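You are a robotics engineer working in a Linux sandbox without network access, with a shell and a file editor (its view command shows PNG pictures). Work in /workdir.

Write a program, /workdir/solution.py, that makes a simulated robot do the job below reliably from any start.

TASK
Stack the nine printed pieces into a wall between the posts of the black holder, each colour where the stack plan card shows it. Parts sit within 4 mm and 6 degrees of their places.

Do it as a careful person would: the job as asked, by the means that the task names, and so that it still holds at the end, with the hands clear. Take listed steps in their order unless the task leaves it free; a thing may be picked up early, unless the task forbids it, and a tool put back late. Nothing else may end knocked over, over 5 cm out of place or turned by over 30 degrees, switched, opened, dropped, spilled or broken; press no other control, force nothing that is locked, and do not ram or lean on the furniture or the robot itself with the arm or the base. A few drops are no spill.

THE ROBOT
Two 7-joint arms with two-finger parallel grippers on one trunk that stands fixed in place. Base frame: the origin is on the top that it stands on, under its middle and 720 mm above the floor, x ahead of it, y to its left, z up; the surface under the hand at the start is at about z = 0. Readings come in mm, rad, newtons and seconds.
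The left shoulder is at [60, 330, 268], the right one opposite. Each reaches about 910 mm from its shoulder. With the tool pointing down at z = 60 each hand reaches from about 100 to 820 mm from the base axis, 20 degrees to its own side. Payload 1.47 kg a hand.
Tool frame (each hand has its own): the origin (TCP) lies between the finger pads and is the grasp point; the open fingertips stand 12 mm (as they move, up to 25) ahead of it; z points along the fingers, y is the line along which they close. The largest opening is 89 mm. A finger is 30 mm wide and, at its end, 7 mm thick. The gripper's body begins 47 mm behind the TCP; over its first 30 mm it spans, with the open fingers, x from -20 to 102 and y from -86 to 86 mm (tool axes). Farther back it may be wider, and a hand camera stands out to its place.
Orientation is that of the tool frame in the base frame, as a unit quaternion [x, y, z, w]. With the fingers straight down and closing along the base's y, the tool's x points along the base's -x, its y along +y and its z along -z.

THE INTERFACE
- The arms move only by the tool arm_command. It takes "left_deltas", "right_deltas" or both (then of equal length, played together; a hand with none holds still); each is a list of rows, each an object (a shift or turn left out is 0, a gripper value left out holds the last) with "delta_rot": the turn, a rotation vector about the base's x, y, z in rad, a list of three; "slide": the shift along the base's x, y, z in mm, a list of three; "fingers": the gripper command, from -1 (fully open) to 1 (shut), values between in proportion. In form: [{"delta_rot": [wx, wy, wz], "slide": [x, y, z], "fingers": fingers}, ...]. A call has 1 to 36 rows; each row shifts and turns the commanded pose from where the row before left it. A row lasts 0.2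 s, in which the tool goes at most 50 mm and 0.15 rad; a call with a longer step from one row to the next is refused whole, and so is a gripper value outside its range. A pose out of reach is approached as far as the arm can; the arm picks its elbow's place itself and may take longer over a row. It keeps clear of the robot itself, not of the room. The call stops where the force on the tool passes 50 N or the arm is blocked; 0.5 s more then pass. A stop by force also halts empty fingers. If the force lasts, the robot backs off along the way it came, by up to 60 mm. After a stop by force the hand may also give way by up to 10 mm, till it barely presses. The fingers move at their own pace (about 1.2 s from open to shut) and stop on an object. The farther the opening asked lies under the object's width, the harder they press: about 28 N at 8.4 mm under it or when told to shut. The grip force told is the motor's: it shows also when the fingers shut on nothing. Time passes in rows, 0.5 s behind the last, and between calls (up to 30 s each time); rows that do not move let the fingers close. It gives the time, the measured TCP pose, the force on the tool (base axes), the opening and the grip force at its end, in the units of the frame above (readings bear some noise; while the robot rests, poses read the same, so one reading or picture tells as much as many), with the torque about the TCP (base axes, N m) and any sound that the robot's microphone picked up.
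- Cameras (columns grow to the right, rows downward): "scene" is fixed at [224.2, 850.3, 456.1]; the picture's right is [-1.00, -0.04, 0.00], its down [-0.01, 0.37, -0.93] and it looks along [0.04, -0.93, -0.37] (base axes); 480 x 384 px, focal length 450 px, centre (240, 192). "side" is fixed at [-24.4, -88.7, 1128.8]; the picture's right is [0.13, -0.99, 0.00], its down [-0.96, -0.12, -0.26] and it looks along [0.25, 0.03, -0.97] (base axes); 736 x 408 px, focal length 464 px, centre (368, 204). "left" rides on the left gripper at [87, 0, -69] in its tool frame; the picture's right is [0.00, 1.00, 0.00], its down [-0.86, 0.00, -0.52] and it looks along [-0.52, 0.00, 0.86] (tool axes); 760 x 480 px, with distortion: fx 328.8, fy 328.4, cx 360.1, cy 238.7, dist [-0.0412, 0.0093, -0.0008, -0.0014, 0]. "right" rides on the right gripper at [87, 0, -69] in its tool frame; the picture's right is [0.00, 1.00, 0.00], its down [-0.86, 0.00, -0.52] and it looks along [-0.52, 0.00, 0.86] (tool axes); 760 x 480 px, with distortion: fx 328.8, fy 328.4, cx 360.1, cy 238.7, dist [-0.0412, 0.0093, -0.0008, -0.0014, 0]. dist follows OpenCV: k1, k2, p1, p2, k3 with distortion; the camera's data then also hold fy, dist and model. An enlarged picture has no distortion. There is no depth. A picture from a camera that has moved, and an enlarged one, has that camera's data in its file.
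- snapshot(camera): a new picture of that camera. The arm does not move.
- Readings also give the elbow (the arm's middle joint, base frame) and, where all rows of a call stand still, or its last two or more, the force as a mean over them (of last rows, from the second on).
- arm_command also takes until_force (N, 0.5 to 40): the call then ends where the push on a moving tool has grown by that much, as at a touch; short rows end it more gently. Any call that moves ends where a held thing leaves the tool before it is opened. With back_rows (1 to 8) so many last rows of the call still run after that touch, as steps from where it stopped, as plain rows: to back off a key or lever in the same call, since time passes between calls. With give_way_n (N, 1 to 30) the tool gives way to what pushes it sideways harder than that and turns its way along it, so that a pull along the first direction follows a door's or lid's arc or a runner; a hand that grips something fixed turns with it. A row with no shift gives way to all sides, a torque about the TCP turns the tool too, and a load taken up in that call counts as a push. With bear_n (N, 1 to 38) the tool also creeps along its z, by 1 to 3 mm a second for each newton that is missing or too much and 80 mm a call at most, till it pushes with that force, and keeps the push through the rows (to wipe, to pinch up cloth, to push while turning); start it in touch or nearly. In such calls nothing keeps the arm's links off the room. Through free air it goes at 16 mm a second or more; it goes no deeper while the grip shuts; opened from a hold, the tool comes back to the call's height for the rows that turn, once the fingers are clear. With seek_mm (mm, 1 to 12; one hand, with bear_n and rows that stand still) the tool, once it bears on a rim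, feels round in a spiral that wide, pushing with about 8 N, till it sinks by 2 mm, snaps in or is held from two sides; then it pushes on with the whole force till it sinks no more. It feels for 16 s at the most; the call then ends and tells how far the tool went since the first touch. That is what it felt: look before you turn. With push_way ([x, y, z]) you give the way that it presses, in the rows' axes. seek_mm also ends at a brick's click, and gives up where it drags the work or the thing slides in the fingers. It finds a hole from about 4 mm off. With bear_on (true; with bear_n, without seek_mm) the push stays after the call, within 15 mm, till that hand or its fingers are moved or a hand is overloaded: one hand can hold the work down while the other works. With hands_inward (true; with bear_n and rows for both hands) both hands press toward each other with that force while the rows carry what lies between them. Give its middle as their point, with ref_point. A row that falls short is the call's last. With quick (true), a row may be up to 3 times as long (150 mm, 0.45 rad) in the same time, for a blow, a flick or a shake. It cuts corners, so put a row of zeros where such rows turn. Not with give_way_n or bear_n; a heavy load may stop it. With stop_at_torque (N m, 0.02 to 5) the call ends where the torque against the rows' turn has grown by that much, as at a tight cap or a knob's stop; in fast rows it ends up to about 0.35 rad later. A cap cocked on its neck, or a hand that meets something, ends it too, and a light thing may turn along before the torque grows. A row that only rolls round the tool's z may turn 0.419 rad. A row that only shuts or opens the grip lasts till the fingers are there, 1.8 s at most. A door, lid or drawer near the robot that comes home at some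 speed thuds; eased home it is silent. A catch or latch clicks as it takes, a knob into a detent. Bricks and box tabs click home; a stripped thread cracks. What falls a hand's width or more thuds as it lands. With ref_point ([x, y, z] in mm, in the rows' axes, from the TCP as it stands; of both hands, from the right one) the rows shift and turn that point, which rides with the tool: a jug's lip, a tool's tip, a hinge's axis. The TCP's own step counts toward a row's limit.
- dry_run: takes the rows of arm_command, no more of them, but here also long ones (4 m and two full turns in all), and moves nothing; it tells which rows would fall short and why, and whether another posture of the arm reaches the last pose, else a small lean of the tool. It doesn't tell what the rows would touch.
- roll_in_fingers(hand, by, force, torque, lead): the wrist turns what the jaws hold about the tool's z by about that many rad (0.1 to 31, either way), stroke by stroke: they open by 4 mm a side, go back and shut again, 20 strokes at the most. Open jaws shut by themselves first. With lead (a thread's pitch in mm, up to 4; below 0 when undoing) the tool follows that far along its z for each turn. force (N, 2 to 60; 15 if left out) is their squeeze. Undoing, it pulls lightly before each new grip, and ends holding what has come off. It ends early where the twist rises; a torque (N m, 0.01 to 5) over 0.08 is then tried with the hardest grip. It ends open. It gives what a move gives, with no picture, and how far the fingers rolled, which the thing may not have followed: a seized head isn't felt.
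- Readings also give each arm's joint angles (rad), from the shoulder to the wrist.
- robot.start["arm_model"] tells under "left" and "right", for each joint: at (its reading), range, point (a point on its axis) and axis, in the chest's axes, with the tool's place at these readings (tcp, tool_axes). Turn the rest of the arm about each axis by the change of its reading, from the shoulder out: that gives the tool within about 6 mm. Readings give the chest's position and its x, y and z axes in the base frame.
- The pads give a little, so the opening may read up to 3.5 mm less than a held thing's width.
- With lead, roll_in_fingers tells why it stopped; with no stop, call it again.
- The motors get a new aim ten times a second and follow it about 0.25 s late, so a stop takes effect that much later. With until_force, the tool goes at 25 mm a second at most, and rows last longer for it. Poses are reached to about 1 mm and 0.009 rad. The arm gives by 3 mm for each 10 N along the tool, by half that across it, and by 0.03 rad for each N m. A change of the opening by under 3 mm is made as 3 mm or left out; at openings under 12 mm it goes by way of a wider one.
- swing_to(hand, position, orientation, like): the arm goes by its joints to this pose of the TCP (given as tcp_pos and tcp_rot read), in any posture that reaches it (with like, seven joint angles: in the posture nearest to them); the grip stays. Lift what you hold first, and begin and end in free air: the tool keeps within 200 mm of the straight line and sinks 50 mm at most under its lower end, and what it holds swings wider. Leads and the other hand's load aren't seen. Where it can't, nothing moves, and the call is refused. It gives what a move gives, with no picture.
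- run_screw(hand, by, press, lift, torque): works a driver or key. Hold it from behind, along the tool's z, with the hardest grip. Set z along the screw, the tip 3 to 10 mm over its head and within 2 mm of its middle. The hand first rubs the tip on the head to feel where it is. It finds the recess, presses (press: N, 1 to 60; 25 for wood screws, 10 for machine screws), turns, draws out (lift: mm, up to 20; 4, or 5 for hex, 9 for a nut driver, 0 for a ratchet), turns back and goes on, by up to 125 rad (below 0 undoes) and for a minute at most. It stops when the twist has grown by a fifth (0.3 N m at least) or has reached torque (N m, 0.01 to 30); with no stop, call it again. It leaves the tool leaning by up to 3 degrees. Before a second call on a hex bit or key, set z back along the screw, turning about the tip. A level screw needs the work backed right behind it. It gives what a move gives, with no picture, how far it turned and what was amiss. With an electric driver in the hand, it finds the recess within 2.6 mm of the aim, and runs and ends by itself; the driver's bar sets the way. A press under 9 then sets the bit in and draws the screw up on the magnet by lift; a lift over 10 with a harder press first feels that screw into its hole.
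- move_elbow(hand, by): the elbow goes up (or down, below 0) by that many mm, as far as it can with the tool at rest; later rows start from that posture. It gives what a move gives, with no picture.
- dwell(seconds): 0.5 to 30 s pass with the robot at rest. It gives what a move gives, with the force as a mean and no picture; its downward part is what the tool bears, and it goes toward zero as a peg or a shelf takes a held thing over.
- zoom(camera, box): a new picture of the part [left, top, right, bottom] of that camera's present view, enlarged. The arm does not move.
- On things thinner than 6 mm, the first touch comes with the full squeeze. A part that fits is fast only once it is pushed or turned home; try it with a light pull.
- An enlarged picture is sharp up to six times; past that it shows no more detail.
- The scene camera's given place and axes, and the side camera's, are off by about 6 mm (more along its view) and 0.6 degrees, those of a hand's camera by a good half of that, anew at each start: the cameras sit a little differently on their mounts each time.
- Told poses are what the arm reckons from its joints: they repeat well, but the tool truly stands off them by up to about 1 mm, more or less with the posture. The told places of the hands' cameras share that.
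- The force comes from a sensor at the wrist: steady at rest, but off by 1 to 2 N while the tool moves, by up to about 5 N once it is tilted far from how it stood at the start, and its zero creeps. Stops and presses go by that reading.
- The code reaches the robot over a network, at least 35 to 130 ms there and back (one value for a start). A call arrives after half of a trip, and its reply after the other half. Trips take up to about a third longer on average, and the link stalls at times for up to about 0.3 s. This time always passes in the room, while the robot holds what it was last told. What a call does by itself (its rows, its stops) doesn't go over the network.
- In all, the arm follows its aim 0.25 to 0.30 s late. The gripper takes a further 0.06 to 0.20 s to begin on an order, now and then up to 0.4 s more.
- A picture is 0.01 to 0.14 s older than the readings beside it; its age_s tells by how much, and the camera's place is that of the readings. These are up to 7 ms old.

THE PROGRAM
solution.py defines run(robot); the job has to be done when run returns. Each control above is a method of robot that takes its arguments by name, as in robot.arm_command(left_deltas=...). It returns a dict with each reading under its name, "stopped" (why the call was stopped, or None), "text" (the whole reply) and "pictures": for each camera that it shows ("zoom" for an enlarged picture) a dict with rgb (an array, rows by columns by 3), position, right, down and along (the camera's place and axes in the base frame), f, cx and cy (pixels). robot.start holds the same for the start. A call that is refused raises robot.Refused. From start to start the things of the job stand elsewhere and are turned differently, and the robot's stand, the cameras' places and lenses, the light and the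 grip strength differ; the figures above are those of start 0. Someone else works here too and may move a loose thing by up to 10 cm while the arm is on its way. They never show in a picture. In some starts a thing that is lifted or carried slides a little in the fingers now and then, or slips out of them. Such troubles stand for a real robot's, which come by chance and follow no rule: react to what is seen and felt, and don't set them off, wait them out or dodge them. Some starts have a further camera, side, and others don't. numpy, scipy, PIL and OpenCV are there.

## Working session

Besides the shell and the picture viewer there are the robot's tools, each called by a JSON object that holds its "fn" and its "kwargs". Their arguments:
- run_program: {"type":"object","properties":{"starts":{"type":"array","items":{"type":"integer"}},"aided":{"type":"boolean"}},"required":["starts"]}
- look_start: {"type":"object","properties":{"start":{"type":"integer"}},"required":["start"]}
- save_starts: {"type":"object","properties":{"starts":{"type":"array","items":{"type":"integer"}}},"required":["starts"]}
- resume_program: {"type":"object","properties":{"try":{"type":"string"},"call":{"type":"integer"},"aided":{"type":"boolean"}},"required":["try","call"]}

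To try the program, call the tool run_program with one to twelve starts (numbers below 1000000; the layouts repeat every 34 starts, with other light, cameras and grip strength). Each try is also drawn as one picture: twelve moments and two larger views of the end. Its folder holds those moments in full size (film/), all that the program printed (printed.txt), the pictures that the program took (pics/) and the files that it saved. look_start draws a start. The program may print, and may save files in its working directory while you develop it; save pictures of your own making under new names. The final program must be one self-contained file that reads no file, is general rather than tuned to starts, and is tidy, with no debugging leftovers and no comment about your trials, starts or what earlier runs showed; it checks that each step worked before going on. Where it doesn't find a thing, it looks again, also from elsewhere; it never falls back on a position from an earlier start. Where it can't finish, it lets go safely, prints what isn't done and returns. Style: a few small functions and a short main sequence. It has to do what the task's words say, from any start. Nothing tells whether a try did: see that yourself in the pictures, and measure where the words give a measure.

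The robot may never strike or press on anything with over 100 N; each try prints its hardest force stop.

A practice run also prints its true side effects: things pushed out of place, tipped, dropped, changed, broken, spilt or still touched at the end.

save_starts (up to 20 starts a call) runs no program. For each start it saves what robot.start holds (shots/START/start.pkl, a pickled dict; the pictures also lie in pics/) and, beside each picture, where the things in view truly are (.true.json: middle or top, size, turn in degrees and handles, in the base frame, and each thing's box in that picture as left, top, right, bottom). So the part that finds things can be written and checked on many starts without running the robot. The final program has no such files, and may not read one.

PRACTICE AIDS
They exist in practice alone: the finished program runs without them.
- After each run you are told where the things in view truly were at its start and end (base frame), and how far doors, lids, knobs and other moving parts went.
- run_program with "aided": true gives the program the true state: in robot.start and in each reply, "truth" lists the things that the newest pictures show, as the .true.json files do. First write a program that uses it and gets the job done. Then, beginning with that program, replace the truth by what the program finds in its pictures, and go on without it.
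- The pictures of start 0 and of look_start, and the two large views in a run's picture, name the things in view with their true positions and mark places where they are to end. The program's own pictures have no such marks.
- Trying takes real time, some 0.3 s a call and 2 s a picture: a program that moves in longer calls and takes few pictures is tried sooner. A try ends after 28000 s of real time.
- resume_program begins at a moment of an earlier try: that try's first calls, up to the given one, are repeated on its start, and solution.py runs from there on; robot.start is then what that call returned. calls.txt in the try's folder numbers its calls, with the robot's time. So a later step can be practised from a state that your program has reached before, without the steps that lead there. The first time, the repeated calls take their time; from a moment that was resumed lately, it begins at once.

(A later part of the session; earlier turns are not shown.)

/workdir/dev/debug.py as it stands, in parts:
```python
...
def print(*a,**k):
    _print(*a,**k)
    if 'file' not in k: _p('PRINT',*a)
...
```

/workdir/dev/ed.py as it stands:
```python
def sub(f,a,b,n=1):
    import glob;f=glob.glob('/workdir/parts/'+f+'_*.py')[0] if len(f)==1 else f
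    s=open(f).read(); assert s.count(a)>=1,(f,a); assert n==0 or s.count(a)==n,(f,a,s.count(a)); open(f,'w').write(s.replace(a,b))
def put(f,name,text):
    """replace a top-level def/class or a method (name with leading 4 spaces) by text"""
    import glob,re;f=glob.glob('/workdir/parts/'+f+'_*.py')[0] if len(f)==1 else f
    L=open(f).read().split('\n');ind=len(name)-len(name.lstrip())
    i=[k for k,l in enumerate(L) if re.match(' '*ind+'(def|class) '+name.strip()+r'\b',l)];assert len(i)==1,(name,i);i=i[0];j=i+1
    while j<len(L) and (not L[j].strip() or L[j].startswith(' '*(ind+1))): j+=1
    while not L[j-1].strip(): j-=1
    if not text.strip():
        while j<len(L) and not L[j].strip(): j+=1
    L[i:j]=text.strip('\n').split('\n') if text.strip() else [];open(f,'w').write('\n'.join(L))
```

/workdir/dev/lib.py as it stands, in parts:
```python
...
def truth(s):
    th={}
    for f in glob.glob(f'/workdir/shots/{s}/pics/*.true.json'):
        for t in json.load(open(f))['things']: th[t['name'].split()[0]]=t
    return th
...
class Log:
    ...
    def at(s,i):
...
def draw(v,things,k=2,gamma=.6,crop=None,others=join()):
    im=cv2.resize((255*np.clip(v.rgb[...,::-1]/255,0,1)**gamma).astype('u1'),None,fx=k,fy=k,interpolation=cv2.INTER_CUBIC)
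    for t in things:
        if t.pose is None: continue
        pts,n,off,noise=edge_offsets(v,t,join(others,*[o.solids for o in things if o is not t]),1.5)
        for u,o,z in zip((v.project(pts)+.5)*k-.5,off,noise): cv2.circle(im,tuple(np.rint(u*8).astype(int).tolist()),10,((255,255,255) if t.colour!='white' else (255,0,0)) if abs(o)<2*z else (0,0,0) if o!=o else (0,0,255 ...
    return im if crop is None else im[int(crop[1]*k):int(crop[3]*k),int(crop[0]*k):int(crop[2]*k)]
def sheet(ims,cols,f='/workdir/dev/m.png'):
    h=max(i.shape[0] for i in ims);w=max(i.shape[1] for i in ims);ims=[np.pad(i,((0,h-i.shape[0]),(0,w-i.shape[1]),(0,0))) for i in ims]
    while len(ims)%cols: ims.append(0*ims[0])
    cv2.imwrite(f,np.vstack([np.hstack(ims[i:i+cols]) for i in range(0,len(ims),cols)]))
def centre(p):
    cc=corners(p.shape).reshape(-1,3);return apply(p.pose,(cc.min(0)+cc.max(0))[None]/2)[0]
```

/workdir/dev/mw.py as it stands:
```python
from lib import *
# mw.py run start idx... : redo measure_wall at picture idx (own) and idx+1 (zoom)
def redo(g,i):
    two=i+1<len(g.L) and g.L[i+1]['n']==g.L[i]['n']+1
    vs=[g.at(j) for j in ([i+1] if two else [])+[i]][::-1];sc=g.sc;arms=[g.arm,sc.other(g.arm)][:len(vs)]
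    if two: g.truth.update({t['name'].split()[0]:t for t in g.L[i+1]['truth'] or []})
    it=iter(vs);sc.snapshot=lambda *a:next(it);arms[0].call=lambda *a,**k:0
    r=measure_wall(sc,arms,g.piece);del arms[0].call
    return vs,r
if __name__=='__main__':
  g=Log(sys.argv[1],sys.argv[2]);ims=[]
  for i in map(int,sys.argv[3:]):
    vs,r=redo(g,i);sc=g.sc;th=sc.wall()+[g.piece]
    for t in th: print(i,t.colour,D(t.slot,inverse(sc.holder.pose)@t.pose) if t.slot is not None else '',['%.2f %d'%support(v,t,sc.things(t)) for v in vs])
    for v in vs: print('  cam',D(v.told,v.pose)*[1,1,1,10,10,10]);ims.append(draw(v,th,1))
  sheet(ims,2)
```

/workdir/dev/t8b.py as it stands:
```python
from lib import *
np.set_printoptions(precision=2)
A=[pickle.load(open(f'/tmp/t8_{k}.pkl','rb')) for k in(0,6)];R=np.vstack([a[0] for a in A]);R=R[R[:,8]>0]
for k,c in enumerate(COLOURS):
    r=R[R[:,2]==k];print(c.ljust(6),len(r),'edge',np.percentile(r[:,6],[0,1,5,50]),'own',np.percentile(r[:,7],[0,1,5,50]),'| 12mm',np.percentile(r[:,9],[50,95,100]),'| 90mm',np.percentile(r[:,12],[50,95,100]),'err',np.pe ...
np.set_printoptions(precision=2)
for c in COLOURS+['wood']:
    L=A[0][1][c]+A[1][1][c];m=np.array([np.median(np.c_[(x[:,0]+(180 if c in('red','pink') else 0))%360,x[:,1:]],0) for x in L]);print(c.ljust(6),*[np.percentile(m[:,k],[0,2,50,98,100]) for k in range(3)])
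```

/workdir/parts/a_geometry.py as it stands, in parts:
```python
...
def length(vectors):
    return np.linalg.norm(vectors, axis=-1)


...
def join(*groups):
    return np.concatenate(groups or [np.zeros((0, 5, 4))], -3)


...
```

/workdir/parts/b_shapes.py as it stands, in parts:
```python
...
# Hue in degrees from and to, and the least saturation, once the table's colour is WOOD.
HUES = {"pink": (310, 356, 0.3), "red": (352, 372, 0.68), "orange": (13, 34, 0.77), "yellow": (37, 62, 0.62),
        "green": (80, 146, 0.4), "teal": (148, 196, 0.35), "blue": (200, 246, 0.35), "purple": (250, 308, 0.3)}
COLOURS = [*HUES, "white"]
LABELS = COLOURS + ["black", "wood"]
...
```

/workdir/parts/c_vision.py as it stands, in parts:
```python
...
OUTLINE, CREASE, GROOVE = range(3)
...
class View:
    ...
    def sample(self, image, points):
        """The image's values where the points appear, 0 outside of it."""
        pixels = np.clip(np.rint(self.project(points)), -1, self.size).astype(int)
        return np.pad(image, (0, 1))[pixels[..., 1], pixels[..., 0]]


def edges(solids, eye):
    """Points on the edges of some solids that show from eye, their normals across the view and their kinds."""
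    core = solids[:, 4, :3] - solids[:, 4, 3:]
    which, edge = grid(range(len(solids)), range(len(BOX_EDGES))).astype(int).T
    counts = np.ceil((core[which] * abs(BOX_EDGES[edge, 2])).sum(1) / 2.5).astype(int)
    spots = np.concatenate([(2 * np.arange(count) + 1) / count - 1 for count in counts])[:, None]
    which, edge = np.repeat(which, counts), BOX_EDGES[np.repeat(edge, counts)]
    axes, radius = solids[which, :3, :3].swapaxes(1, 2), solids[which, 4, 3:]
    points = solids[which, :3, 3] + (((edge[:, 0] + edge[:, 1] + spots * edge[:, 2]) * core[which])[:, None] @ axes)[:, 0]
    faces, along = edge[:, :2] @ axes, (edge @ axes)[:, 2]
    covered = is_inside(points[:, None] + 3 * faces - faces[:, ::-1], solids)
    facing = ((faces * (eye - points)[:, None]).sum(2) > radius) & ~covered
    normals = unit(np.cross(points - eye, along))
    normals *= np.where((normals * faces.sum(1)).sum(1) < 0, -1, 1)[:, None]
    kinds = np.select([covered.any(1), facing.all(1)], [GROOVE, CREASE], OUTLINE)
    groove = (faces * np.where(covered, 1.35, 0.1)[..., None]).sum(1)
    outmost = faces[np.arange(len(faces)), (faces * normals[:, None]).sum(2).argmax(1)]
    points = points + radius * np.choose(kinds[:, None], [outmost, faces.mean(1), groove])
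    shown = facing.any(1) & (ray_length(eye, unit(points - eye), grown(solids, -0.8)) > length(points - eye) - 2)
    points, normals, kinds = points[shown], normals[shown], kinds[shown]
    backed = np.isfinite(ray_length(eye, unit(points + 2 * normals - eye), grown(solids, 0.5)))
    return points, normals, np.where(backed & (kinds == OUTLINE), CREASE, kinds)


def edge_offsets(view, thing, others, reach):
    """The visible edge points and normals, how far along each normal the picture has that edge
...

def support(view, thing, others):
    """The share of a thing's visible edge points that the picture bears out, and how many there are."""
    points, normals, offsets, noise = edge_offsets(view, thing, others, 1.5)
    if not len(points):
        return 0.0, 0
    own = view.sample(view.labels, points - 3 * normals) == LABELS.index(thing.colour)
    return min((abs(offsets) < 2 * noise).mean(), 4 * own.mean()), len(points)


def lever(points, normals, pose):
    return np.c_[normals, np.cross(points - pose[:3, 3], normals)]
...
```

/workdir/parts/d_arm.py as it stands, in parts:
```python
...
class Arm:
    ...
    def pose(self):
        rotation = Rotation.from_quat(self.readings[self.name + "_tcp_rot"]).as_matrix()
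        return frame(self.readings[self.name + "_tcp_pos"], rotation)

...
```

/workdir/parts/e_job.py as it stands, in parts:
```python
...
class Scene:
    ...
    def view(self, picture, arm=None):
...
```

```bash
cd /workdir/dev && python - <<'EOF'
from ed import *
sub('b','''"pink": (310, 356, 0.3), "red": (352, 372, 0.68), "orange": (13, 34, 0.77)''','''"pink": (320, 358, 0.3), "red": (355, 372, 0.68), "orange": (12, 29, 0.74)''')
sub('b','''(250, 308, 0.3)''','''(250, 320, 0.3)''')
put('c','support','''
def support(view, thing, others):
    """The share of a thing's visible edge points that the picture bears out, and how many there are."""
    points, normals, offsets, noise = edge_offsets(view, thing, others, 1.5)
    if not len(points):
        return 0.0, 0
    inner = np.array(LABELS)[view.sample(view.labels, points - 3 * normals)]
    own = (inner == thing.colour) | (inner == "wood") & (thing.colour == "white")   # white takes on the table's tint
    return min((abs(offsets) < 2 * noise).mean(), 6 * own.mean()), len(points)
''')
sub('c','''    facing = ((faces * (eye - points)[:, None]).sum(2) > radius) & ~covered
''','''    slant = ((faces * (eye - points)[:, None]).sum(2) - radius) / length(eye - points)[:, None]
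    facing = (slant > 0) & ~covered
''')
sub('c','''    points, normals, kinds = points[shown], normals[shown], kinds[shown]
''','''    shown &= (kinds == OUTLINE) | ~(facing & (slant < 0.08)).any(1)
    points, normals, kinds = points[shown], normals[shown], kinds[shown]
''')
EOF
(python t8.py 11 0 1 2 3 4 5 & python t8.py 11 6 7 8 9 10 11; wait);python t8b.py | head -9; cd ..; for s in 6 8; do grep -E "PLAN|PRINT|MEASURE|TROUBLE" runs/011_start$s/trace.txt | cut -c1-200; done
```

```text
pink   69 edge [0.85 0.87 0.9  0.99] own [0.71 0.78 0.86 1.  ] | 12mm [0.14 0.38 0.45] | 90mm [0.05 0.21 0.45] err [0.93 2.37 3.12]
red    56 edge [0.77 0.77 0.79 0.98] own [0.83 0.85 0.93 1.  ] | 12mm [0.15 0.38 0.46] | 90mm [0.05 0.32 0.37] err [1.11 2.48 3.8 ]
orange 71 edge [0.76 0.84 0.88 0.98] own [0.6  0.6  0.79 1.  ] | 12mm [0.16 0.4  0.52] | 90mm [0.06 0.26 0.41] err [1.41 2.79 3.67]
yellow 70 edge [0.7  0.72 0.81 0.95] own [0.19 0.2  0.36 0.82] | 12mm [0.19 0.44 0.48] | 90mm [0.04 0.34 0.6 ] err [1.23 2.1  2.61]
green  55 edge [0.78 0.81 0.84 0.97] own [0.78 0.8  0.85 0.99] | 12mm [0.16 0.46 0.53] | 90mm [0.04 0.22 0.5 ] err [1.28 2.1  2.32]
teal   66 edge [0.83 0.86 0.92 1.  ] own [0.72 0.79 0.83 0.98] | 12mm [0.14 0.47 0.6 ] | 90mm [0.1  0.33 0.46] err [1.31 2.09 3.14]
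blue   65 edge [0.7  0.79 0.88 0.96] own [0.67 0.69 0.73 0.95] | 12mm [0.22 0.46 0.5 ] | 90mm [0.07 0.34 0.55] err [1.47 2.76 3.32]
purple 110 edge [0.8  0.83 0.86 0.97] own [0.64 0.69 0.8  0.92] | 12mm [0.27 0.49 0.58] | 90mm [0.07 0.31 0.58] err [1.37 2.18 3.22]
white  131 edge [0.65 0.71 0.83 0.95] own [0.   0.   0.   0.71] | 12mm [0.23 0.43 0.67] | 90mm [0.11 0.29 0.51] err [1.66 2.95 5.02]
PLAN teal left cost 15.5 at [456.88  41.64  13.61] tilt 30 w 27.2 -> [352.13 270.02  55.49] 60
PLAN teal left cost 14.8 at [352.66 271.07  55.49] tilt 60 w 27.2 -> [492.16 230.13  13.59] 30
PLAN teal left cost 4.3 at [493.83 228.48  13.58] tilt 0 w 27.2 -> wall 0
      MEASURE 2 change(tool) [-1.22 -0.81  2.16  0.23  0.14 -0.32] slot off [  6.3  -59.17  26.1    0.28  -0.45   0.27] vs truth [-0.66  0.15 -0.39] 
      MEASURE 2 change(tool) [ 0.16  0.11 -0.27  0.14 -0.1   0.14] slot off [-0.49  0.7  19.25 -0.07  0.3   0.14] vs truth [-0.5   0.02 -0.2 ] 
      MEASURE 2 change(tool) [-0.47  0.82 -0.16  0.18  0.02 -0.08] slot off [ 0.24 -0.38 -0.2   0.19  0.04 -0.35] vs truth [ 0.24 -0.05 -0.65] 
PLAN orange right cost 22.4 at [384.41 180.07  13.67] tilt 30 w 27.2 -> [ 332.67 -430.     48.66] 60
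PRINT orange piece: it is not where it was
PLAN orange right cost 15.8 at [ 388.68 -465.96   13.6 ] tilt 30 w 27.2 -> [ 372.66 -409.97   20.68] 60
PLAN orange right cost 3.9 at [ 373.44 -409.45   20.68] tilt 15 w 27.2 -> wall 15
      MEASURE 2 change(tool) [ 0.13  0.99  0.39  0.11 -0.72  0.25] slot off [ -7.07 -59.58  49.31   0.06  -0.57  -0.13] vs truth [-0.12 -0.25 -0.09] 
      MEASURE 2 change(tool) [ 0.43 -0.34 -0.31 -0.03 -0.12 -0.02] slot off [ 1.88  0.15 40.18  0.1  -0.19 -0.19] vs truth [-0.17  0.49 -0.23] 
      MEASURE 2 change(tool) [-0.3   0.32 -0.03 -0.05  0.02  0.14] slot off [-0.42  0.48  0.35  0.15  0.   -0.07] vs truth [-0.43 -0.15 -0.07] 
PLAN red right cost 14.9 at [ 143.02 -190.53   13.59] tilt 30 w 55.19999999999999 -> [ 172.49 -190.12   13.49] 30
PLAN red right cost 15.3 at [ 172.38 -189.99   13.49] tilt 45 w 55.2 -> [ 352.63 -369.98   27.66] 45
PLAN red right cost 3.2 at [ 352.72 -370.02   27.64] tilt 0 w 27.2 -> wall 0
      MEASURE 2 change(tool) [ 0.49  0.71 -0.08 -0.06 -0.03 -0.15] slot off [ -0.27 -59.91  49.89   0.02  -0.08   0.03] vs truth [-0.26  0.4   0.41] 
      MEASURE 2 change(tool) [-0.11 -0.14 -0.26 -0.27 -0.11  0.04] slot off [-1.62  0.46 39.62  0.3  -0.19  0.06] vs truth [-0.65  0.77  0.18] 
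      MEASURE 2 change(tool) [-0.42 -0.3   0.37 -0.28  0.17  0.14] slot off [-0.11  0.5  -0.37  0.17  0.05 -0.08] vs truth [-0.13  0.84  0.19] 
PLAN pink right cost 13.8 at [ 491.79 -362.14   13.65] tilt 60 w 55.2 -> [ 372.61 -349.97   48.67] 30
PLAN pink right cost 12.5 at [ 373.57 -349.67   48.65] tilt 45 w 27.2 -> [ 452.61 -349.9    27.76] 18
PLAN pink right cost 4.0 at [ 453.06 -349.97   27.74] tilt 27 w 27.2 -> wall 0
      MEASURE 2 change(tool) [ 0.23 -0.16  0.16 -0.11  0.08  0.15] slot off [ -8.41 -60.39 106.36  -0.15  -0.15  -0.04] vs truth [-0.38 -0.06 -0.11] 
      MEASURE 2 change(tool) [-0.43 -0.05  0.01 -0.01  0.    0.06] slot off [ 0.24 -0.15 95.71  0.09  0.25 -0.1 ] vs truth [-0.82  0.23  0.33] 
      MEASURE 2 change(tool) [ 0.18 -0.31 -0.23  0.29  0.47 -0.02] slot off [-0.2   0.22  0.14  0.22 -0.7  -0.08] vs truth [-0.13  0.68 -0.36] 
PLAN white right cost 20.0 at [ 396.26 -244.34   13.63] tilt 30 w 55.2 -> [ 492.6  -329.87   34.74] 60
PLAN white right cost 7.0 at [ 492.93 -329.47   34.72] tilt 60 w 27.2 -> wall 30
      MEASURE 2 change(tool) [-0.47  0.73 -0.45 -0.04  0.17  0.27] slot off [ -7.83 -59.09  50.63   0.09   0.17  -0.1 ] vs truth [0.16 0.23 0.17] 
      MEASURE 2 change(tool) [-0.5  -0.12  0.18 -0.24  0.19  0.02] slot off [ 1.14 -0.23 39.78  0.31  0.35  0.  ] vs truth [0.06 0.12 0.39] 
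      MEASURE 2 change(tool) [ 0.08  0.41 -0.64 -0.19 -0.04 -0.02] slot off [-1.11  0.1  -0.21 -0.07 -0.02  0.22] vs truth [-0.13  0.4   0.35] 
PLAN green left cost 17.3 at [384.35 373.01  13.58] tilt 45 w 27.2 -> [432.05 370.08  29.04] 60
PLAN green left cost 4.3 at [431.54 367.51  29.06] tilt 45 w 27.2 -> wall 0
      MEASURE 2 change(tool) [ 1.17 -1.11  5.76  0.16 -0.62 -0.09] slot off [  8.5  -58.85 100.16   0.04   0.64   0.04] vs truth [0.5  0.38 0.67] 
      MEASURE 2 change(tool) [ 0.09  0.36 -0.1  -0.15 -0.21  0.27] slot off [-2.04 -0.91 96.04  0.13  0.28 -0.22] vs truth [-0.09  0.32  0.59] 
      MEASURE 2 change(tool) [-0.03 -0.22  0.23  0.51 -0.41 -0.12] slot off [ 0.04 -0.12 -0.19  0.48  0.36 -0.01] vs truth [0.02 0.17 0.36] 
PLAN yellow left cost 12.9 at [202.51 196.09  13.58] tilt 30 w 55.2 -> [372.19 190.03  27.52] 60
PLAN yellow left cost 2.8 at [373.1  192.04  27.52] tilt 0 w 27.2 -> wall 0
      MEASURE 2 change(tool) [ 1.97  2.08 -1.5  -0.08 -0.2  -0.65] slot off [ -9.9  -58.78  79.07  -0.12  -0.12   0.29] vs truth [-0.9   0.56  0.61] 
      MEASURE 2 change(tool) [ 0.15  0.09  0.36 -0.07 -0.48 -0.3 ] slot off [ 0.39 -0.87 67.87  0.11 -0.6   0.26] vs truth [-0.65  0.48  0.45] 
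      MEASURE 2 change(tool) [ 0.31 -0.25  0.41 -0.3  -0.67  0.1 ] slot off [-0.   -0.1  -0.34  0.07 -0.79 -0.49] vs truth [-0.03  0.3   0.25] 
PLAN purple right cost 15.5 at [ 198.16 -411.42   13.56] tilt 30 w 55.2 -> [ 412.63 -369.94   41.7 ] 60
PLAN purple right cost 3.5 at [ 412.83 -370.5    41.69] tilt 0 w 27.2 -> wall 0
      MEASURE 2 change(tool) [-0.02  0.71 -0.36 -0.16 -0.63 -0.14] slot off [  7.82 -58.86 105.89   0.2   -0.42   0.09] vs truth [-0.18  0.36  0.44] 
      MEASURE 2 change(tool) [ 0.02 -0.19  0.35  0.07  0.45 -0.09] slot off [-0.43 -0.56 96.09 -0.19  0.51  0.18] vs truth [-0.47  0.67 -0.44] 
      MEASURE 2 change(tool) [-0.54  0.38 -0.64 -0.15 -0.12  0.28] slot off [-0.17  0.26  0.41  0.28 -0.26 -0.59] vs truth [-0.19  0.45 -0.02] 
PLAN blue left cost 17.5 at [247.02 323.08  13.59] tilt 45 w 55.2 -> [252.11 289.94  41.42] 45
PLAN blue left cost 6.1 at [252.26 292.07  41.43] tilt 45 w 27.2 -> wall 45
      MEASURE 2 change(tool) [ 0.27  1.67 -1.85  0.24  5.41 -0.2 ] slot off [  9.59 -58.2   79.31   0.07   5.21   0.39] vs truth [7.95 1.01 4.84] 
      MEASURE 2 change(tool) [ 1.31 -0.04  0.38  0.2   0.49 -0.24] slot off [-0.82  0.14 68.69 -0.06  0.68  0.4 ] vs truth [7.05 1.34 6.22] 
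      MEASURE 2 change(tool) [-0.58  0.11  0.08  0.25  1.69 -0.31] slot off [ 0.87 -0.07 32.53  0.21  1.75  0.28] vs truth [6.62 1.18 6.07] 
      MEASURE 2 change(tool) [ 0.25 -0.28 -0.12 -0.02  0.72 -0.06] slot off [-0.23  0.39 33.01 -0.25  0.78  0.31] vs truth [6.64 0.59 6.54] 
      MEASURE 2 change(tool) [ 0.24 -0.05  0.61  0.25  0.79 -0.28] slot off [-0.57  0.07 32.75  0.05  0.87  0.15] vs truth [5.29 1.31 6.29] 
PRINT blue piece: it does not go down into its slot
PLAN blue left cost 4.1 at [211.58   4.64  33.94] tilt 30 w 27.2 -> wall 15
      MEASURE 2 change(tool) [ 2.9   0.9  -1.41  0.14 -0.03 -0.  ] slot off [  5.49 -59.46  80.    -0.36  -0.04  -0.15] vs truth [-0.51  0.7  -0.5 ] 
      MEASURE 2 change(tool) [-0.39 -0.32  0.07  0.02  0.08 -0.1 ] slot off [ 0.44  0.03 68.   -0.02 -0.12 -0.09] vs truth [-0.58  0.23 -0.47] 
      MEASURE 2 change(tool) [-0.49 -0.34 -0.22 -0.13 -0.12 -0.15] slot off [ 0.65 -0.12 -0.51  0.27  0.33  0.42] vs truth [-0.41  0.17  0.02] 
PRINT real 1315 s, cpu 132 s, 128 pictures
PLAN teal left cost 22.3 at [471.97 510.    13.62] tilt 45 w 27.2 -> [272.08 600.33  55.59] 45
PLAN teal left cost 8.1 at [272.04 601.95  55.58] tilt 60 w 27.2 -> wall 30
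      MEASURE 2 change(tool) [-0.24  1.03  1.19 -0.38 -0.17  0.17] slot off [  7.15 -59.49  26.51   0.17  -0.22  -0.36] vs truth [-0.18 -0.22  0.1 ] 
      MEASURE 2 change(tool) [ 0.5  -0.03 -0.34 -0.16 -0.14 -0.06] slot off [ 0.59 -0.45 19.1   0.13  0.13  0.09] vs truth [-0.78 -0.18  0.68] 
      MEASURE 2 change(tool) [-0.25 -0.13  0.4   0.13  0.17 -0.32] slot off [0.18 0.02 0.18 0.18 0.14 0.43] vs truth [-1.19  0.28 -0.23] 
PLAN orange left cost 21.1 at [400.68 530.65  13.6 ] tilt 30 w 27.2 -> [452.12 540.46  48.58] 60
PLAN orange left cost 6.7 at [452.41 542.26  48.57] tilt 60 w 27.2 -> wall 30
      MEASURE 2 change(tool) [ 0.56 -0.18 -3.06 -0.34  0.28  0.03] slot off [ -8.71 -59.94  53.25  -0.14  -0.04  -0.12] vs truth [-1.04  0.39 -0.16] 
      MEASURE 2 change(tool) [ 0.09 -0.05 -0.46  0.11 -0.2   0.12] slot off [ 0.72  0.55 40.64  0.22  0.32 -0.28] vs truth [-0.62 -0.18  0.18] 
      MEASURE 2 change(tool) [-0.52  0.03  0.35  0.24 -0.24  0.01] slot off [-0.51 -0.19  0.37  0.17 -0.   -0.16] vs truth [-0.88  0.11 -0.05] 
PLAN red right cost 15.4 at [158.12 119.22  13.61] tilt 60 w 55.2 -> [252.51   0.32  27.58] 30
PLAN red left cost 3.1 at [252.04   0.51  27.58] tilt 0 w 27.2 -> wall 0
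      MEASURE 2 change(tool) [-1.82 -0.25  0.54  0.17 -0.18  0.33] slot off [ -2.09 -59.26  49.86   0.25   0.     0.03] vs truth [-0.42  0.04 -0.55] 
      MEASURE 2 change(tool) [-0.26 -0.09 -0.54  0.01  0.02 -0.06] slot off [-1.53 -0.22 39.67 -0.3   0.22  0.09] vs truth [-0.91  0.08  0.25] 
      MEASURE 2 change(tool) [-0.08  0.22  0.26  0.46  0.04  0.01] slot off [-0.21  0.79 -0.48  0.4   0.1   0.07] vs truth [-0.58  0.08  0.1 ] 
PLAN pink right cost 14.5 at [436.76 -78.04  13.6 ] tilt 45 w 27.2 -> [312.56 -79.64  48.58] 45
PRINT pink piece: it is not where it was
PLAN pink right cost 13.4 at [310.97 -77.9   48.59] tilt 30 w 27.2 -> [232.52 -19.7   27.62] 33
PLAN pink left cost 3.9 at [232.65 -19.67  27.62] tilt 27 w 27.2 -> wall 0
      MEASURE 2 change(tool) [ 2.38  0.28 -0.78  0.26 -0.    0.18] slot off [-10.77 -59.57 106.65  -0.26   0.08  -0.3 ] vs truth [-1.11  0.78 -0.75] 
      MEASURE 2 change(tool) [ 0.33  0.02  0.07  0.03  0.12 -0.15] slot off [-0.19  0.57 96.5   0.11  0.29  0.34] vs truth [-0.6  -0.09 -0.88] 
      MEASURE 2 change(tool) [ 0.69 -0.37 -0.42 -0.1  -1.35  0.04] slot off [-0.64  0.3   0.21  0.13 -1.14 -0.19] vs truth [-0.87 -0.31 -0.34] 
PLAN white left cost 18.0 at [382.5   78.15  13.62] tilt 45 w 27.2 -> [312.46  60.36  48.58] 45
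PRINT white piece: it is not where it was
PLAN white left cost 6.4 at [311.19  63.29  48.59] tilt 60 w 27.2 -> wall 30
      MEASURE 2 change(tool) [-0.69 -0.27 -0.84 -0.03 -0.39  0.16] slot off [ -8.41 -58.79  51.07   0.07   0.5   -0.13] vs truth [-0.8   0.55 -0.28] 
      MEASURE 2 change(tool) [-0.03 -0.22  0.19  0.09 -0.17  0.05] slot off [ 1.15  0.66 40.24 -0.29  0.1  -0.2 ] vs truth [-0.23 -0.03 -0.16] 
      MEASURE 2 change(tool) [-0.22 -0.19 -0.02  0.12  0.07 -0.21] slot off [ 0.33  0.35 -0.5   0.18  0.13 -0.05] vs truth [-1.06  0.7   0.1 ] 
PLAN green left cost 16.9 at [343.3  673.33  13.57] tilt 45 w 27.2 -> [352.06 620.39  29.12] 60
PLAN green left cost 3.9 at [351.25 621.89  29.09] tilt 30 w 27.2 -> wall 15
      MEASURE 2 change(tool) [-1.43 -0.19  0.08  0.18 -0.17 -0.14] slot off [  6.74 -59.64 105.64   0.     0.19  -0.04] vs truth [-0.59  0.64  0.22] 
      MEASURE 2 change(tool) [-0.1   0.37  0.28 -0.    0.04  0.12] slot off [-1.95 -0.4  96.24  0.03  0.15 -0.16] vs truth [-0.32 -0.13  0.83] 
      MEASURE 2 change(tool) [ 0.97  0.48  0.36  0.32 -1.16  0.  ] slot off [-0.11 -0.12 -0.15  0.18  1.31 -0.11] vs truth [-0.49  0.14  0.44] 
PLAN yellow left cost 12.3 at [220.34 473.75  13.63] tilt 45 w 55.2 -> [292.09 580.35  27.59] 45
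PLAN yellow left cost 2.8 at [291.73 583.56  27.56] tilt 0 w 27.2 -> wall 0
      MEASURE 2 change(tool) [-0.69  0.58 -0.13 -0.06  0.02 -0.01] slot off [ -7.37 -59.7   77.79  -0.01  -0.06  -0.2 ] vs truth [-0.7   0.67  0.37] 
      MEASURE 2 change(tool) [ 0.41 -0.39  0.49  0.09  0.27  0.05] slot off [-0.14 -0.19 67.7  -0.1   0.21  0.32] vs truth [-0.51  0.18  0.28] 
      MEASURE 2 change(tool) [ 0.52  0.26 -0.34 -0.25 -0.66 -0.02] slot off [-0.45  0.18 -0.27  0.23 -0.53 -0.22] vs truth [-0.82  0.55  0.31] 
PLAN purple left cost 15.4 at [ 131.57 -112.67   13.62] tilt 45 w 55.2 -> [232.48  40.3   41.59] 45
PLAN purple left cost 3.5 at [231.84  40.73  41.6 ] tilt 0 w 27.2 -> wall 0
      MEASURE 2 change(tool) [-2.89 -0.05 -0.52  0.04  0.13 -0.23] slot off [  5.74 -59.99 106.34   0.12  -0.06   0.35] vs truth [-0.58  0.28 -0.07] 
      MEASURE 2 change(tool) [-0.22  0.26  0.39  0.09  0.15  0.13] slot off [-0.81 -0.8  95.33  0.13 -0.29 -0.1 ] vs truth [-1.18 -0.59 -0.05] 
      MEASURE 2 change(tool) [-0.04 -0.01  0.52  0.15 -0.04  0.04] slot off [-0.47 -0.35 -0.12  0.12  0.08 -0.14] vs truth [-0.85 -0.14 -0.54] 
PLAN blue left cost 17.1 at [149.79 631.9   13.61] tilt 30 w 55.2 -> [212.06 620.29  41.59] 60
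PLAN blue left cost 6.2 at [211.44 621.62  41.59] tilt 45 w 27.2 -> wall 45
      MEASURE 2 change(tool) [-0.72 -0.13  1.53  0.18 -0.07 -0.14] slot off [  7.86 -60.05  76.81  -0.24  -0.17   0.1 ] vs truth [-0.45  0.17  0.4 ] 
      MEASURE 2 change(tool) [-0.01 -0.99  0.7  -0.02 -0.02 -0.01] slot off [-1.28 -1.23 66.84  0.1   0.06  0.22] vs truth [-0.66 -0.97 -0.58] 
      MEASURE 2 change(tool) [ 0.38  1.26 -0.92 -0.05  0.33 -0.13] slot off [ 0.52  1.25  0.15  0.15  0.35 -0.14] vs truth [-0.89 -0.49  0.73] 
PRINT real 1129 s, cpu 111 s, 106 pictures
```

```bash
cd /workdir; sed -n '/PLAN blue left cost 6.1/,/PLAN blue left cost 4.1/p' runs/011_start6/trace.txt | grep -v "slide \[" | cut -c1-150 | head -60; sed -n '/PLAN orange right cost 22.4/,/PLAN orange right cost 15/p' runs/011_start6/trace.txt | cut -c1-150
```

```text
PLAN blue left cost 6.1 at [252.26 292.07  41.43] tilt 45 w 27.2 -> wall 45
  #495 left arm_command t=894/1162 w=43.5 F=[ 0.7 -0.4  0.3]  
  #496 left swing_to t=895/1163 w=43.5 F=[ 0.8 -0.5  0.7]  
  #497 left swing_to t=896/1164 w=43.5 F=[ 0.5 -1.   1.1]  
  #498 pic 108 snapshot pick/confirm
  #499 left arm_command t=897/1166 w=43.5 F=[ 0.8 -0.2  0.5]  
  #500 left arm_command t=901/1168 w=43.5 F=[ 1.1 -0.2  0.9]  
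  #501 left arm_command t=902/1169 w=27.3 F=[ 0.5 -0.2  0.6]  
  #502 left arm_command t=904/1171 w=27.3 F=[ 1.  -0.9 -0.1]  
  #503 left swing_to t=908/1175 w=27.6 F=[ 0.5 -0.1  0.1]  
  #504 right swing_to t=910/1178 w=43.5 F=[-0.7 -0.7  0.4]  
  #505 right swing_to t=914/1182 w=43.5 F=[-0.7 -0.8  0.4]  
  #506 left dwell t=914/1184 w=27.6 F=[0.7 0.1 0. ]  
  #507 pic 109 snapshot set_in_wall/measure_wall
  #508 pic 110 zoom set_in_wall/measure_wall
      MEASURE 2 change(tool) [ 0.27  1.67 -1.85  0.24  5.41 -0.2 ] slot off [  9.59 -58.2   79.31   0.07   5.21   0.39] vs truth [7.95 1.01 4.84] 
  #509 left arm_command t=919/1193 w=27.6 F=[ 0.7 -0.2 -0.3]  
      entry [ 0.1 -0.2]
  #510 left arm_command t=920/1195 w=27.6 F=[ 0.9 -0.3 -0.1]  
  #511 left dwell t=921/1196 w=27.6 F=[ 0.9 -0.3 -0.1]  
  #512 pic 111 snapshot set_in_wall/measure_wall
  #513 pic 112 zoom set_in_wall/measure_wall
      MEASURE 2 change(tool) [ 1.31 -0.04  0.38  0.2   0.49 -0.24] slot off [-0.82  0.14 68.69 -0.06  0.68  0.4 ] vs truth [7.05 1.34 6.22] 
      entry [ 0.1 -0.2]
  #514 left arm_command t=924/1201 w=27.6 F=[ 0.5 -0.2  0.1]  
  #515 left arm_command t=927/1205 w=27.6 F=[ 0.7 -0.5  1.2] stopped in row 15 (left hand): the force on the tool changed by as much as was asked; the
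  #516 left dwell t=928/1206 w=27.6 F=[ 0.6 -0.6  0.9]  
  #517 pic 113 snapshot set_in_wall/measure_wall
  #518 pic 114 zoom set_in_wall/measure_wall
      MEASURE 2 change(tool) [-0.58  0.11  0.08  0.25  1.69 -0.31] slot off [ 0.87 -0.07 32.53  0.21  1.75  0.28] vs truth [6.62 1.18 6.07] 
      entry [ 0.1 -0.2]
  #519 left arm_command t=930/1211 w=27.3 F=[ 0.7 -0.1 -0.2]  
  #520 left arm_command t=932/1212 w=27.3 F=[ 1.3 -0.6  0.5] stopped in row 3 (left hand): the force on the tool changed by as much as was asked; the 
  #521 left dwell t=933/1213 w=27.3 F=[ 1.  -0.3  0.2]  
  #522 pic 115 snapshot set_in_wall/measure_wall
  #523 pic 116 zoom set_in_wall/measure_wall
      MEASURE 2 change(tool) [ 0.25 -0.28 -0.12 -0.02  0.72 -0.06] slot off [-0.23  0.39 33.01 -0.25  0.78  0.31] vs truth [6.64 0.59 6.54] 
      entry [ 0.1 -0.2]
  #524 left arm_command t=935/1218 w=27.3 F=[ 1.5 -0.5  0.2]  
  #525 left arm_command t=936/1220 w=27.3 F=[ 0.6 -0.2  1.2] stopped in row 4 (left hand): the force on the tool changed by as much as was asked; the 
  #526 left dwell t=937/1221 w=27.3 F=[ 1.1 -0.2  0.9]  
  #527 pic 117 snapshot set_in_wall/measure_wall
  #528 pic 118 zoom set_in_wall/measure_wall
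      MEASURE 2 change(tool) [ 0.24 -0.05  0.61  0.25  0.79 -0.28] slot off [-0.57  0.07 32.75  0.05  0.87  0.15] vs truth [5.29 1.31 6.29] 
      entry [ 0.  -0.2]
  #529 left arm_command t=940/1225 w=27.3 F=[ 0.9 -0.2  0.4]  
  #530 left arm_command t=941/1227 w=27.3 F=[ 1.3 -1.3  1.4] stopped in row 4 (left hand): the force on the tool changed by as much as was asked; the 
  #531 left arm_command t=943/1229 w=27.3 F=[ 1.1 -0.2 -0.1]  
PRINT blue piece: it does not go down into its slot
  #532 right swing_to t=946/1232 w=43.5 F=[-0.9 -0.7  0.3]  
  #533 right swing_to t=948/1234 w=43.5 F=[-0.6 -0.9  0.2]  
  #534 left swing_to t=950/1238 w=27.3 F=[ 0.8 -0.1 -0.1]  
  #535 left swing_to t=953/1241 w=27.3 F=[ 0.9 -0.2  0.5]  
  #536 pic 119 snapshot set_on_table
  #537 left arm_command t=955/1244 w=27.3 F=[1.1 0.1 0.2]  
  #538 left arm_command t=957/1246 w=27.3 F=[ 0.8 -0.1  1.1] stopped in row 5 (left hand): the force on the tool changed by as much as was asked; the 
  #539 left arm_command t=958/1247 w=43.5 F=[ 1.1 -0.5  0.3]  
  #540 left arm_command t=960/1248 w=43.5 F=[0.6 0.  0.2]  
  #541 pic 120 snapshot set_on_table/confirm
PLAN blue left cost 4.1 at [211.58   4.64  33.94] tilt 30 w 27.2 -> wall 15
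PLAN orange right cost 22.4 at [384.41 180.07  13.67] tilt 30 w 27.2 -> [ 332.67 -430.     48.66] 60
  #107 left swing_to t=206/326 w=43.2 F=[ 0.5 -0.4  0.1]  
  #108 left swing_to t=208/328 w=43.2 F=[ 0.3  0.3 -0.3]  
  #109 right arm_command t=210/329 w=43.5 F=[-0.1 -0.3  0.3]  
  #110 right swing_to t=214/333 w=43.5 F=[-0.4 -0.3  0.3]  
  #111 right swing_to t=216/334 w=43.5 F=[-0.4 -0.4  0.2]  
  #112 right swing_to t=217/335 w=43.5 F=[-0.7  0.1  0.1]  
  #113 pic 26 snapshot pick/confirm
  #114 right arm_command t=219/339 w=43.5 F=[-0.1 -0.2  0.4]  
      slide [-4.79 -0.49 -8.63] err [ 0.39  0.59  0.13 -0.07  0.17  0.06]
  #115 right arm_command t=223/341 w=43.5 F=[-0.4 -0.2  0.4]  
      slide [-29.89   4.69 -52.1 ] err [-0.41 -0.19 -1.1   0.13 -0.32  0.11]
  #116 right arm_command t=224/342 w=27.3 F=[-0.3 -0.4  0.5]  
  #117 right arm_command t=226/343 w=27.3 F=[-0.6 -0.5 -0.1]  
      slide [ 0.31  0.19 50.9 ] err [-0.81 -0.39 -1.   -0.07  0.17  0.06]
  #118 right swing_to t=228/345 w=27.3 F=[-0.5 -0.3  0.1]  
  #119 right swing_to t=231/348 w=27.3 F=[-0.7 -0.3  0.4]  
  #120 pic 27 snapshot set_on_table
  #121 right arm_command t=234/353 w=27.3 F=[-0.7 -0.4  0.6]  
      slide [ -0.14  -0.17 -43.05] err [ 0.14  0.77 -0.55 -0.06 -0.17 -0.01]
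  #122 right arm_command t=236/355 w=27.3 F=[-0.7 -0.4  1.8] stopped in row 5 (right hand): the force on the tool changed by as much as was asked; the
      slide [ -0.14  -0.77 -14.45] err [-0.06  0.37 11.25 -0.06 -0.17 -0.01]
  #123 right arm_command t=237/356 w=43.2 F=[-0.7 -0.3  0.6]  
  #124 right arm_command t=239/358 w=43.2 F=[-0.7 -0.3  0.7]  
      slide [-12.88 -59.47  34.71] err [-0.02  0.17 -0.31  0.    0.    0.  ]
  #125 pic 28 snapshot set_on_table/confirm
PRINT orange piece: it is not where it was
PLAN orange right cost 15.8 at [ 388.68 -465.96   13.6 ] tilt 30 w 27.2 -> [ 372.66 -409.97   20.68] 60
```

```bash
cd /workdir/dev; cat > t.py <<'EOF'
from mw import *
g=Log(11,6);ims=[]
for i in(27,28,109,110):
    v=g.at(i);ims.append(draw(v,[g.piece],1));print(support(v,g.piece,join()),(centre(g.piece)-g.truth[g.piece.colour]['centre'])@g.arm.pose[:3,:3])
sheet(ims,2)
EOF
python t.py; cat > t9.py <<'EOF'
from lib import *
# all in-hand pictures: believed vs truth, in tool axes
for d in sorted(glob.glob(f'/workdir/runs/{int(sys.argv[1]):03d}_start*')):
  g=Log(sys.argv[1],d.split('start')[1]);n=0;last=None
  for i,e in enumerate(g.L):
    if e['arm'] not in e['loads']: last=None if not e['loads'] else last;continue
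    if last: continue
    v=g.at(i);p=g.piece;n+=1;last=1
    if p.colour in g.truth:
        er=(g.truth[p.colour]['centre']-centre(p))@g.arm.pose[:3,:3]
        if length(er)>3.7: print(d[-8:],i,e['where'][:12],p.colour,er,'w',g.arm.opening,'%.2f %d'%support(v,p,join()))
  print(d[-8:],n,'carries')
EOF
python t9.py 11
```

```text
(np.float64(0.3984375), 128) [ 1.2  0.2 -3.3]
(np.float64(0.0), 128) [ 38.3 -62.5  15.1]
(np.float64(0.36538461538461536), 52) [-2.9 -0.4 -7.2]
(np.float64(0.1774193548387097), 62) [-4.1 -1.6 -6.4]
1_start0 31 set_on_table orange [-5.9 -0.1  6.3] w 27.2 0.61 77
1_start0 13 carries
1_start1 11 carries
_start10 20 carries
_start11 10 carries
1_start2 21 carries
1_start3 12 carries
1_start4 10 carries
1_start5 11 carries
1_start6 79 set_in_wall/ green [ 0.4 -0.5  6.5] w 27.3 0.41 54
1_start6 109 set_in_wall/ blue [2.9 0.4 7.2] w 27.6 0.37 52
1_start6 23 carries
1_start7 12 set_on_table teal [ 0.1 -0.8  6.5] w 27.3 0.21 75
1_start7 25 set_on_table orange [-1.9 -0.6  3.5] w 55.5 0.54 128
1_start7 28 set_in_wall/ orange [4.1 0.3 0.3] w 27.3 0.35 83
1_start7 22 carries
1_start8 19 carries
1_start9 21 carries
```

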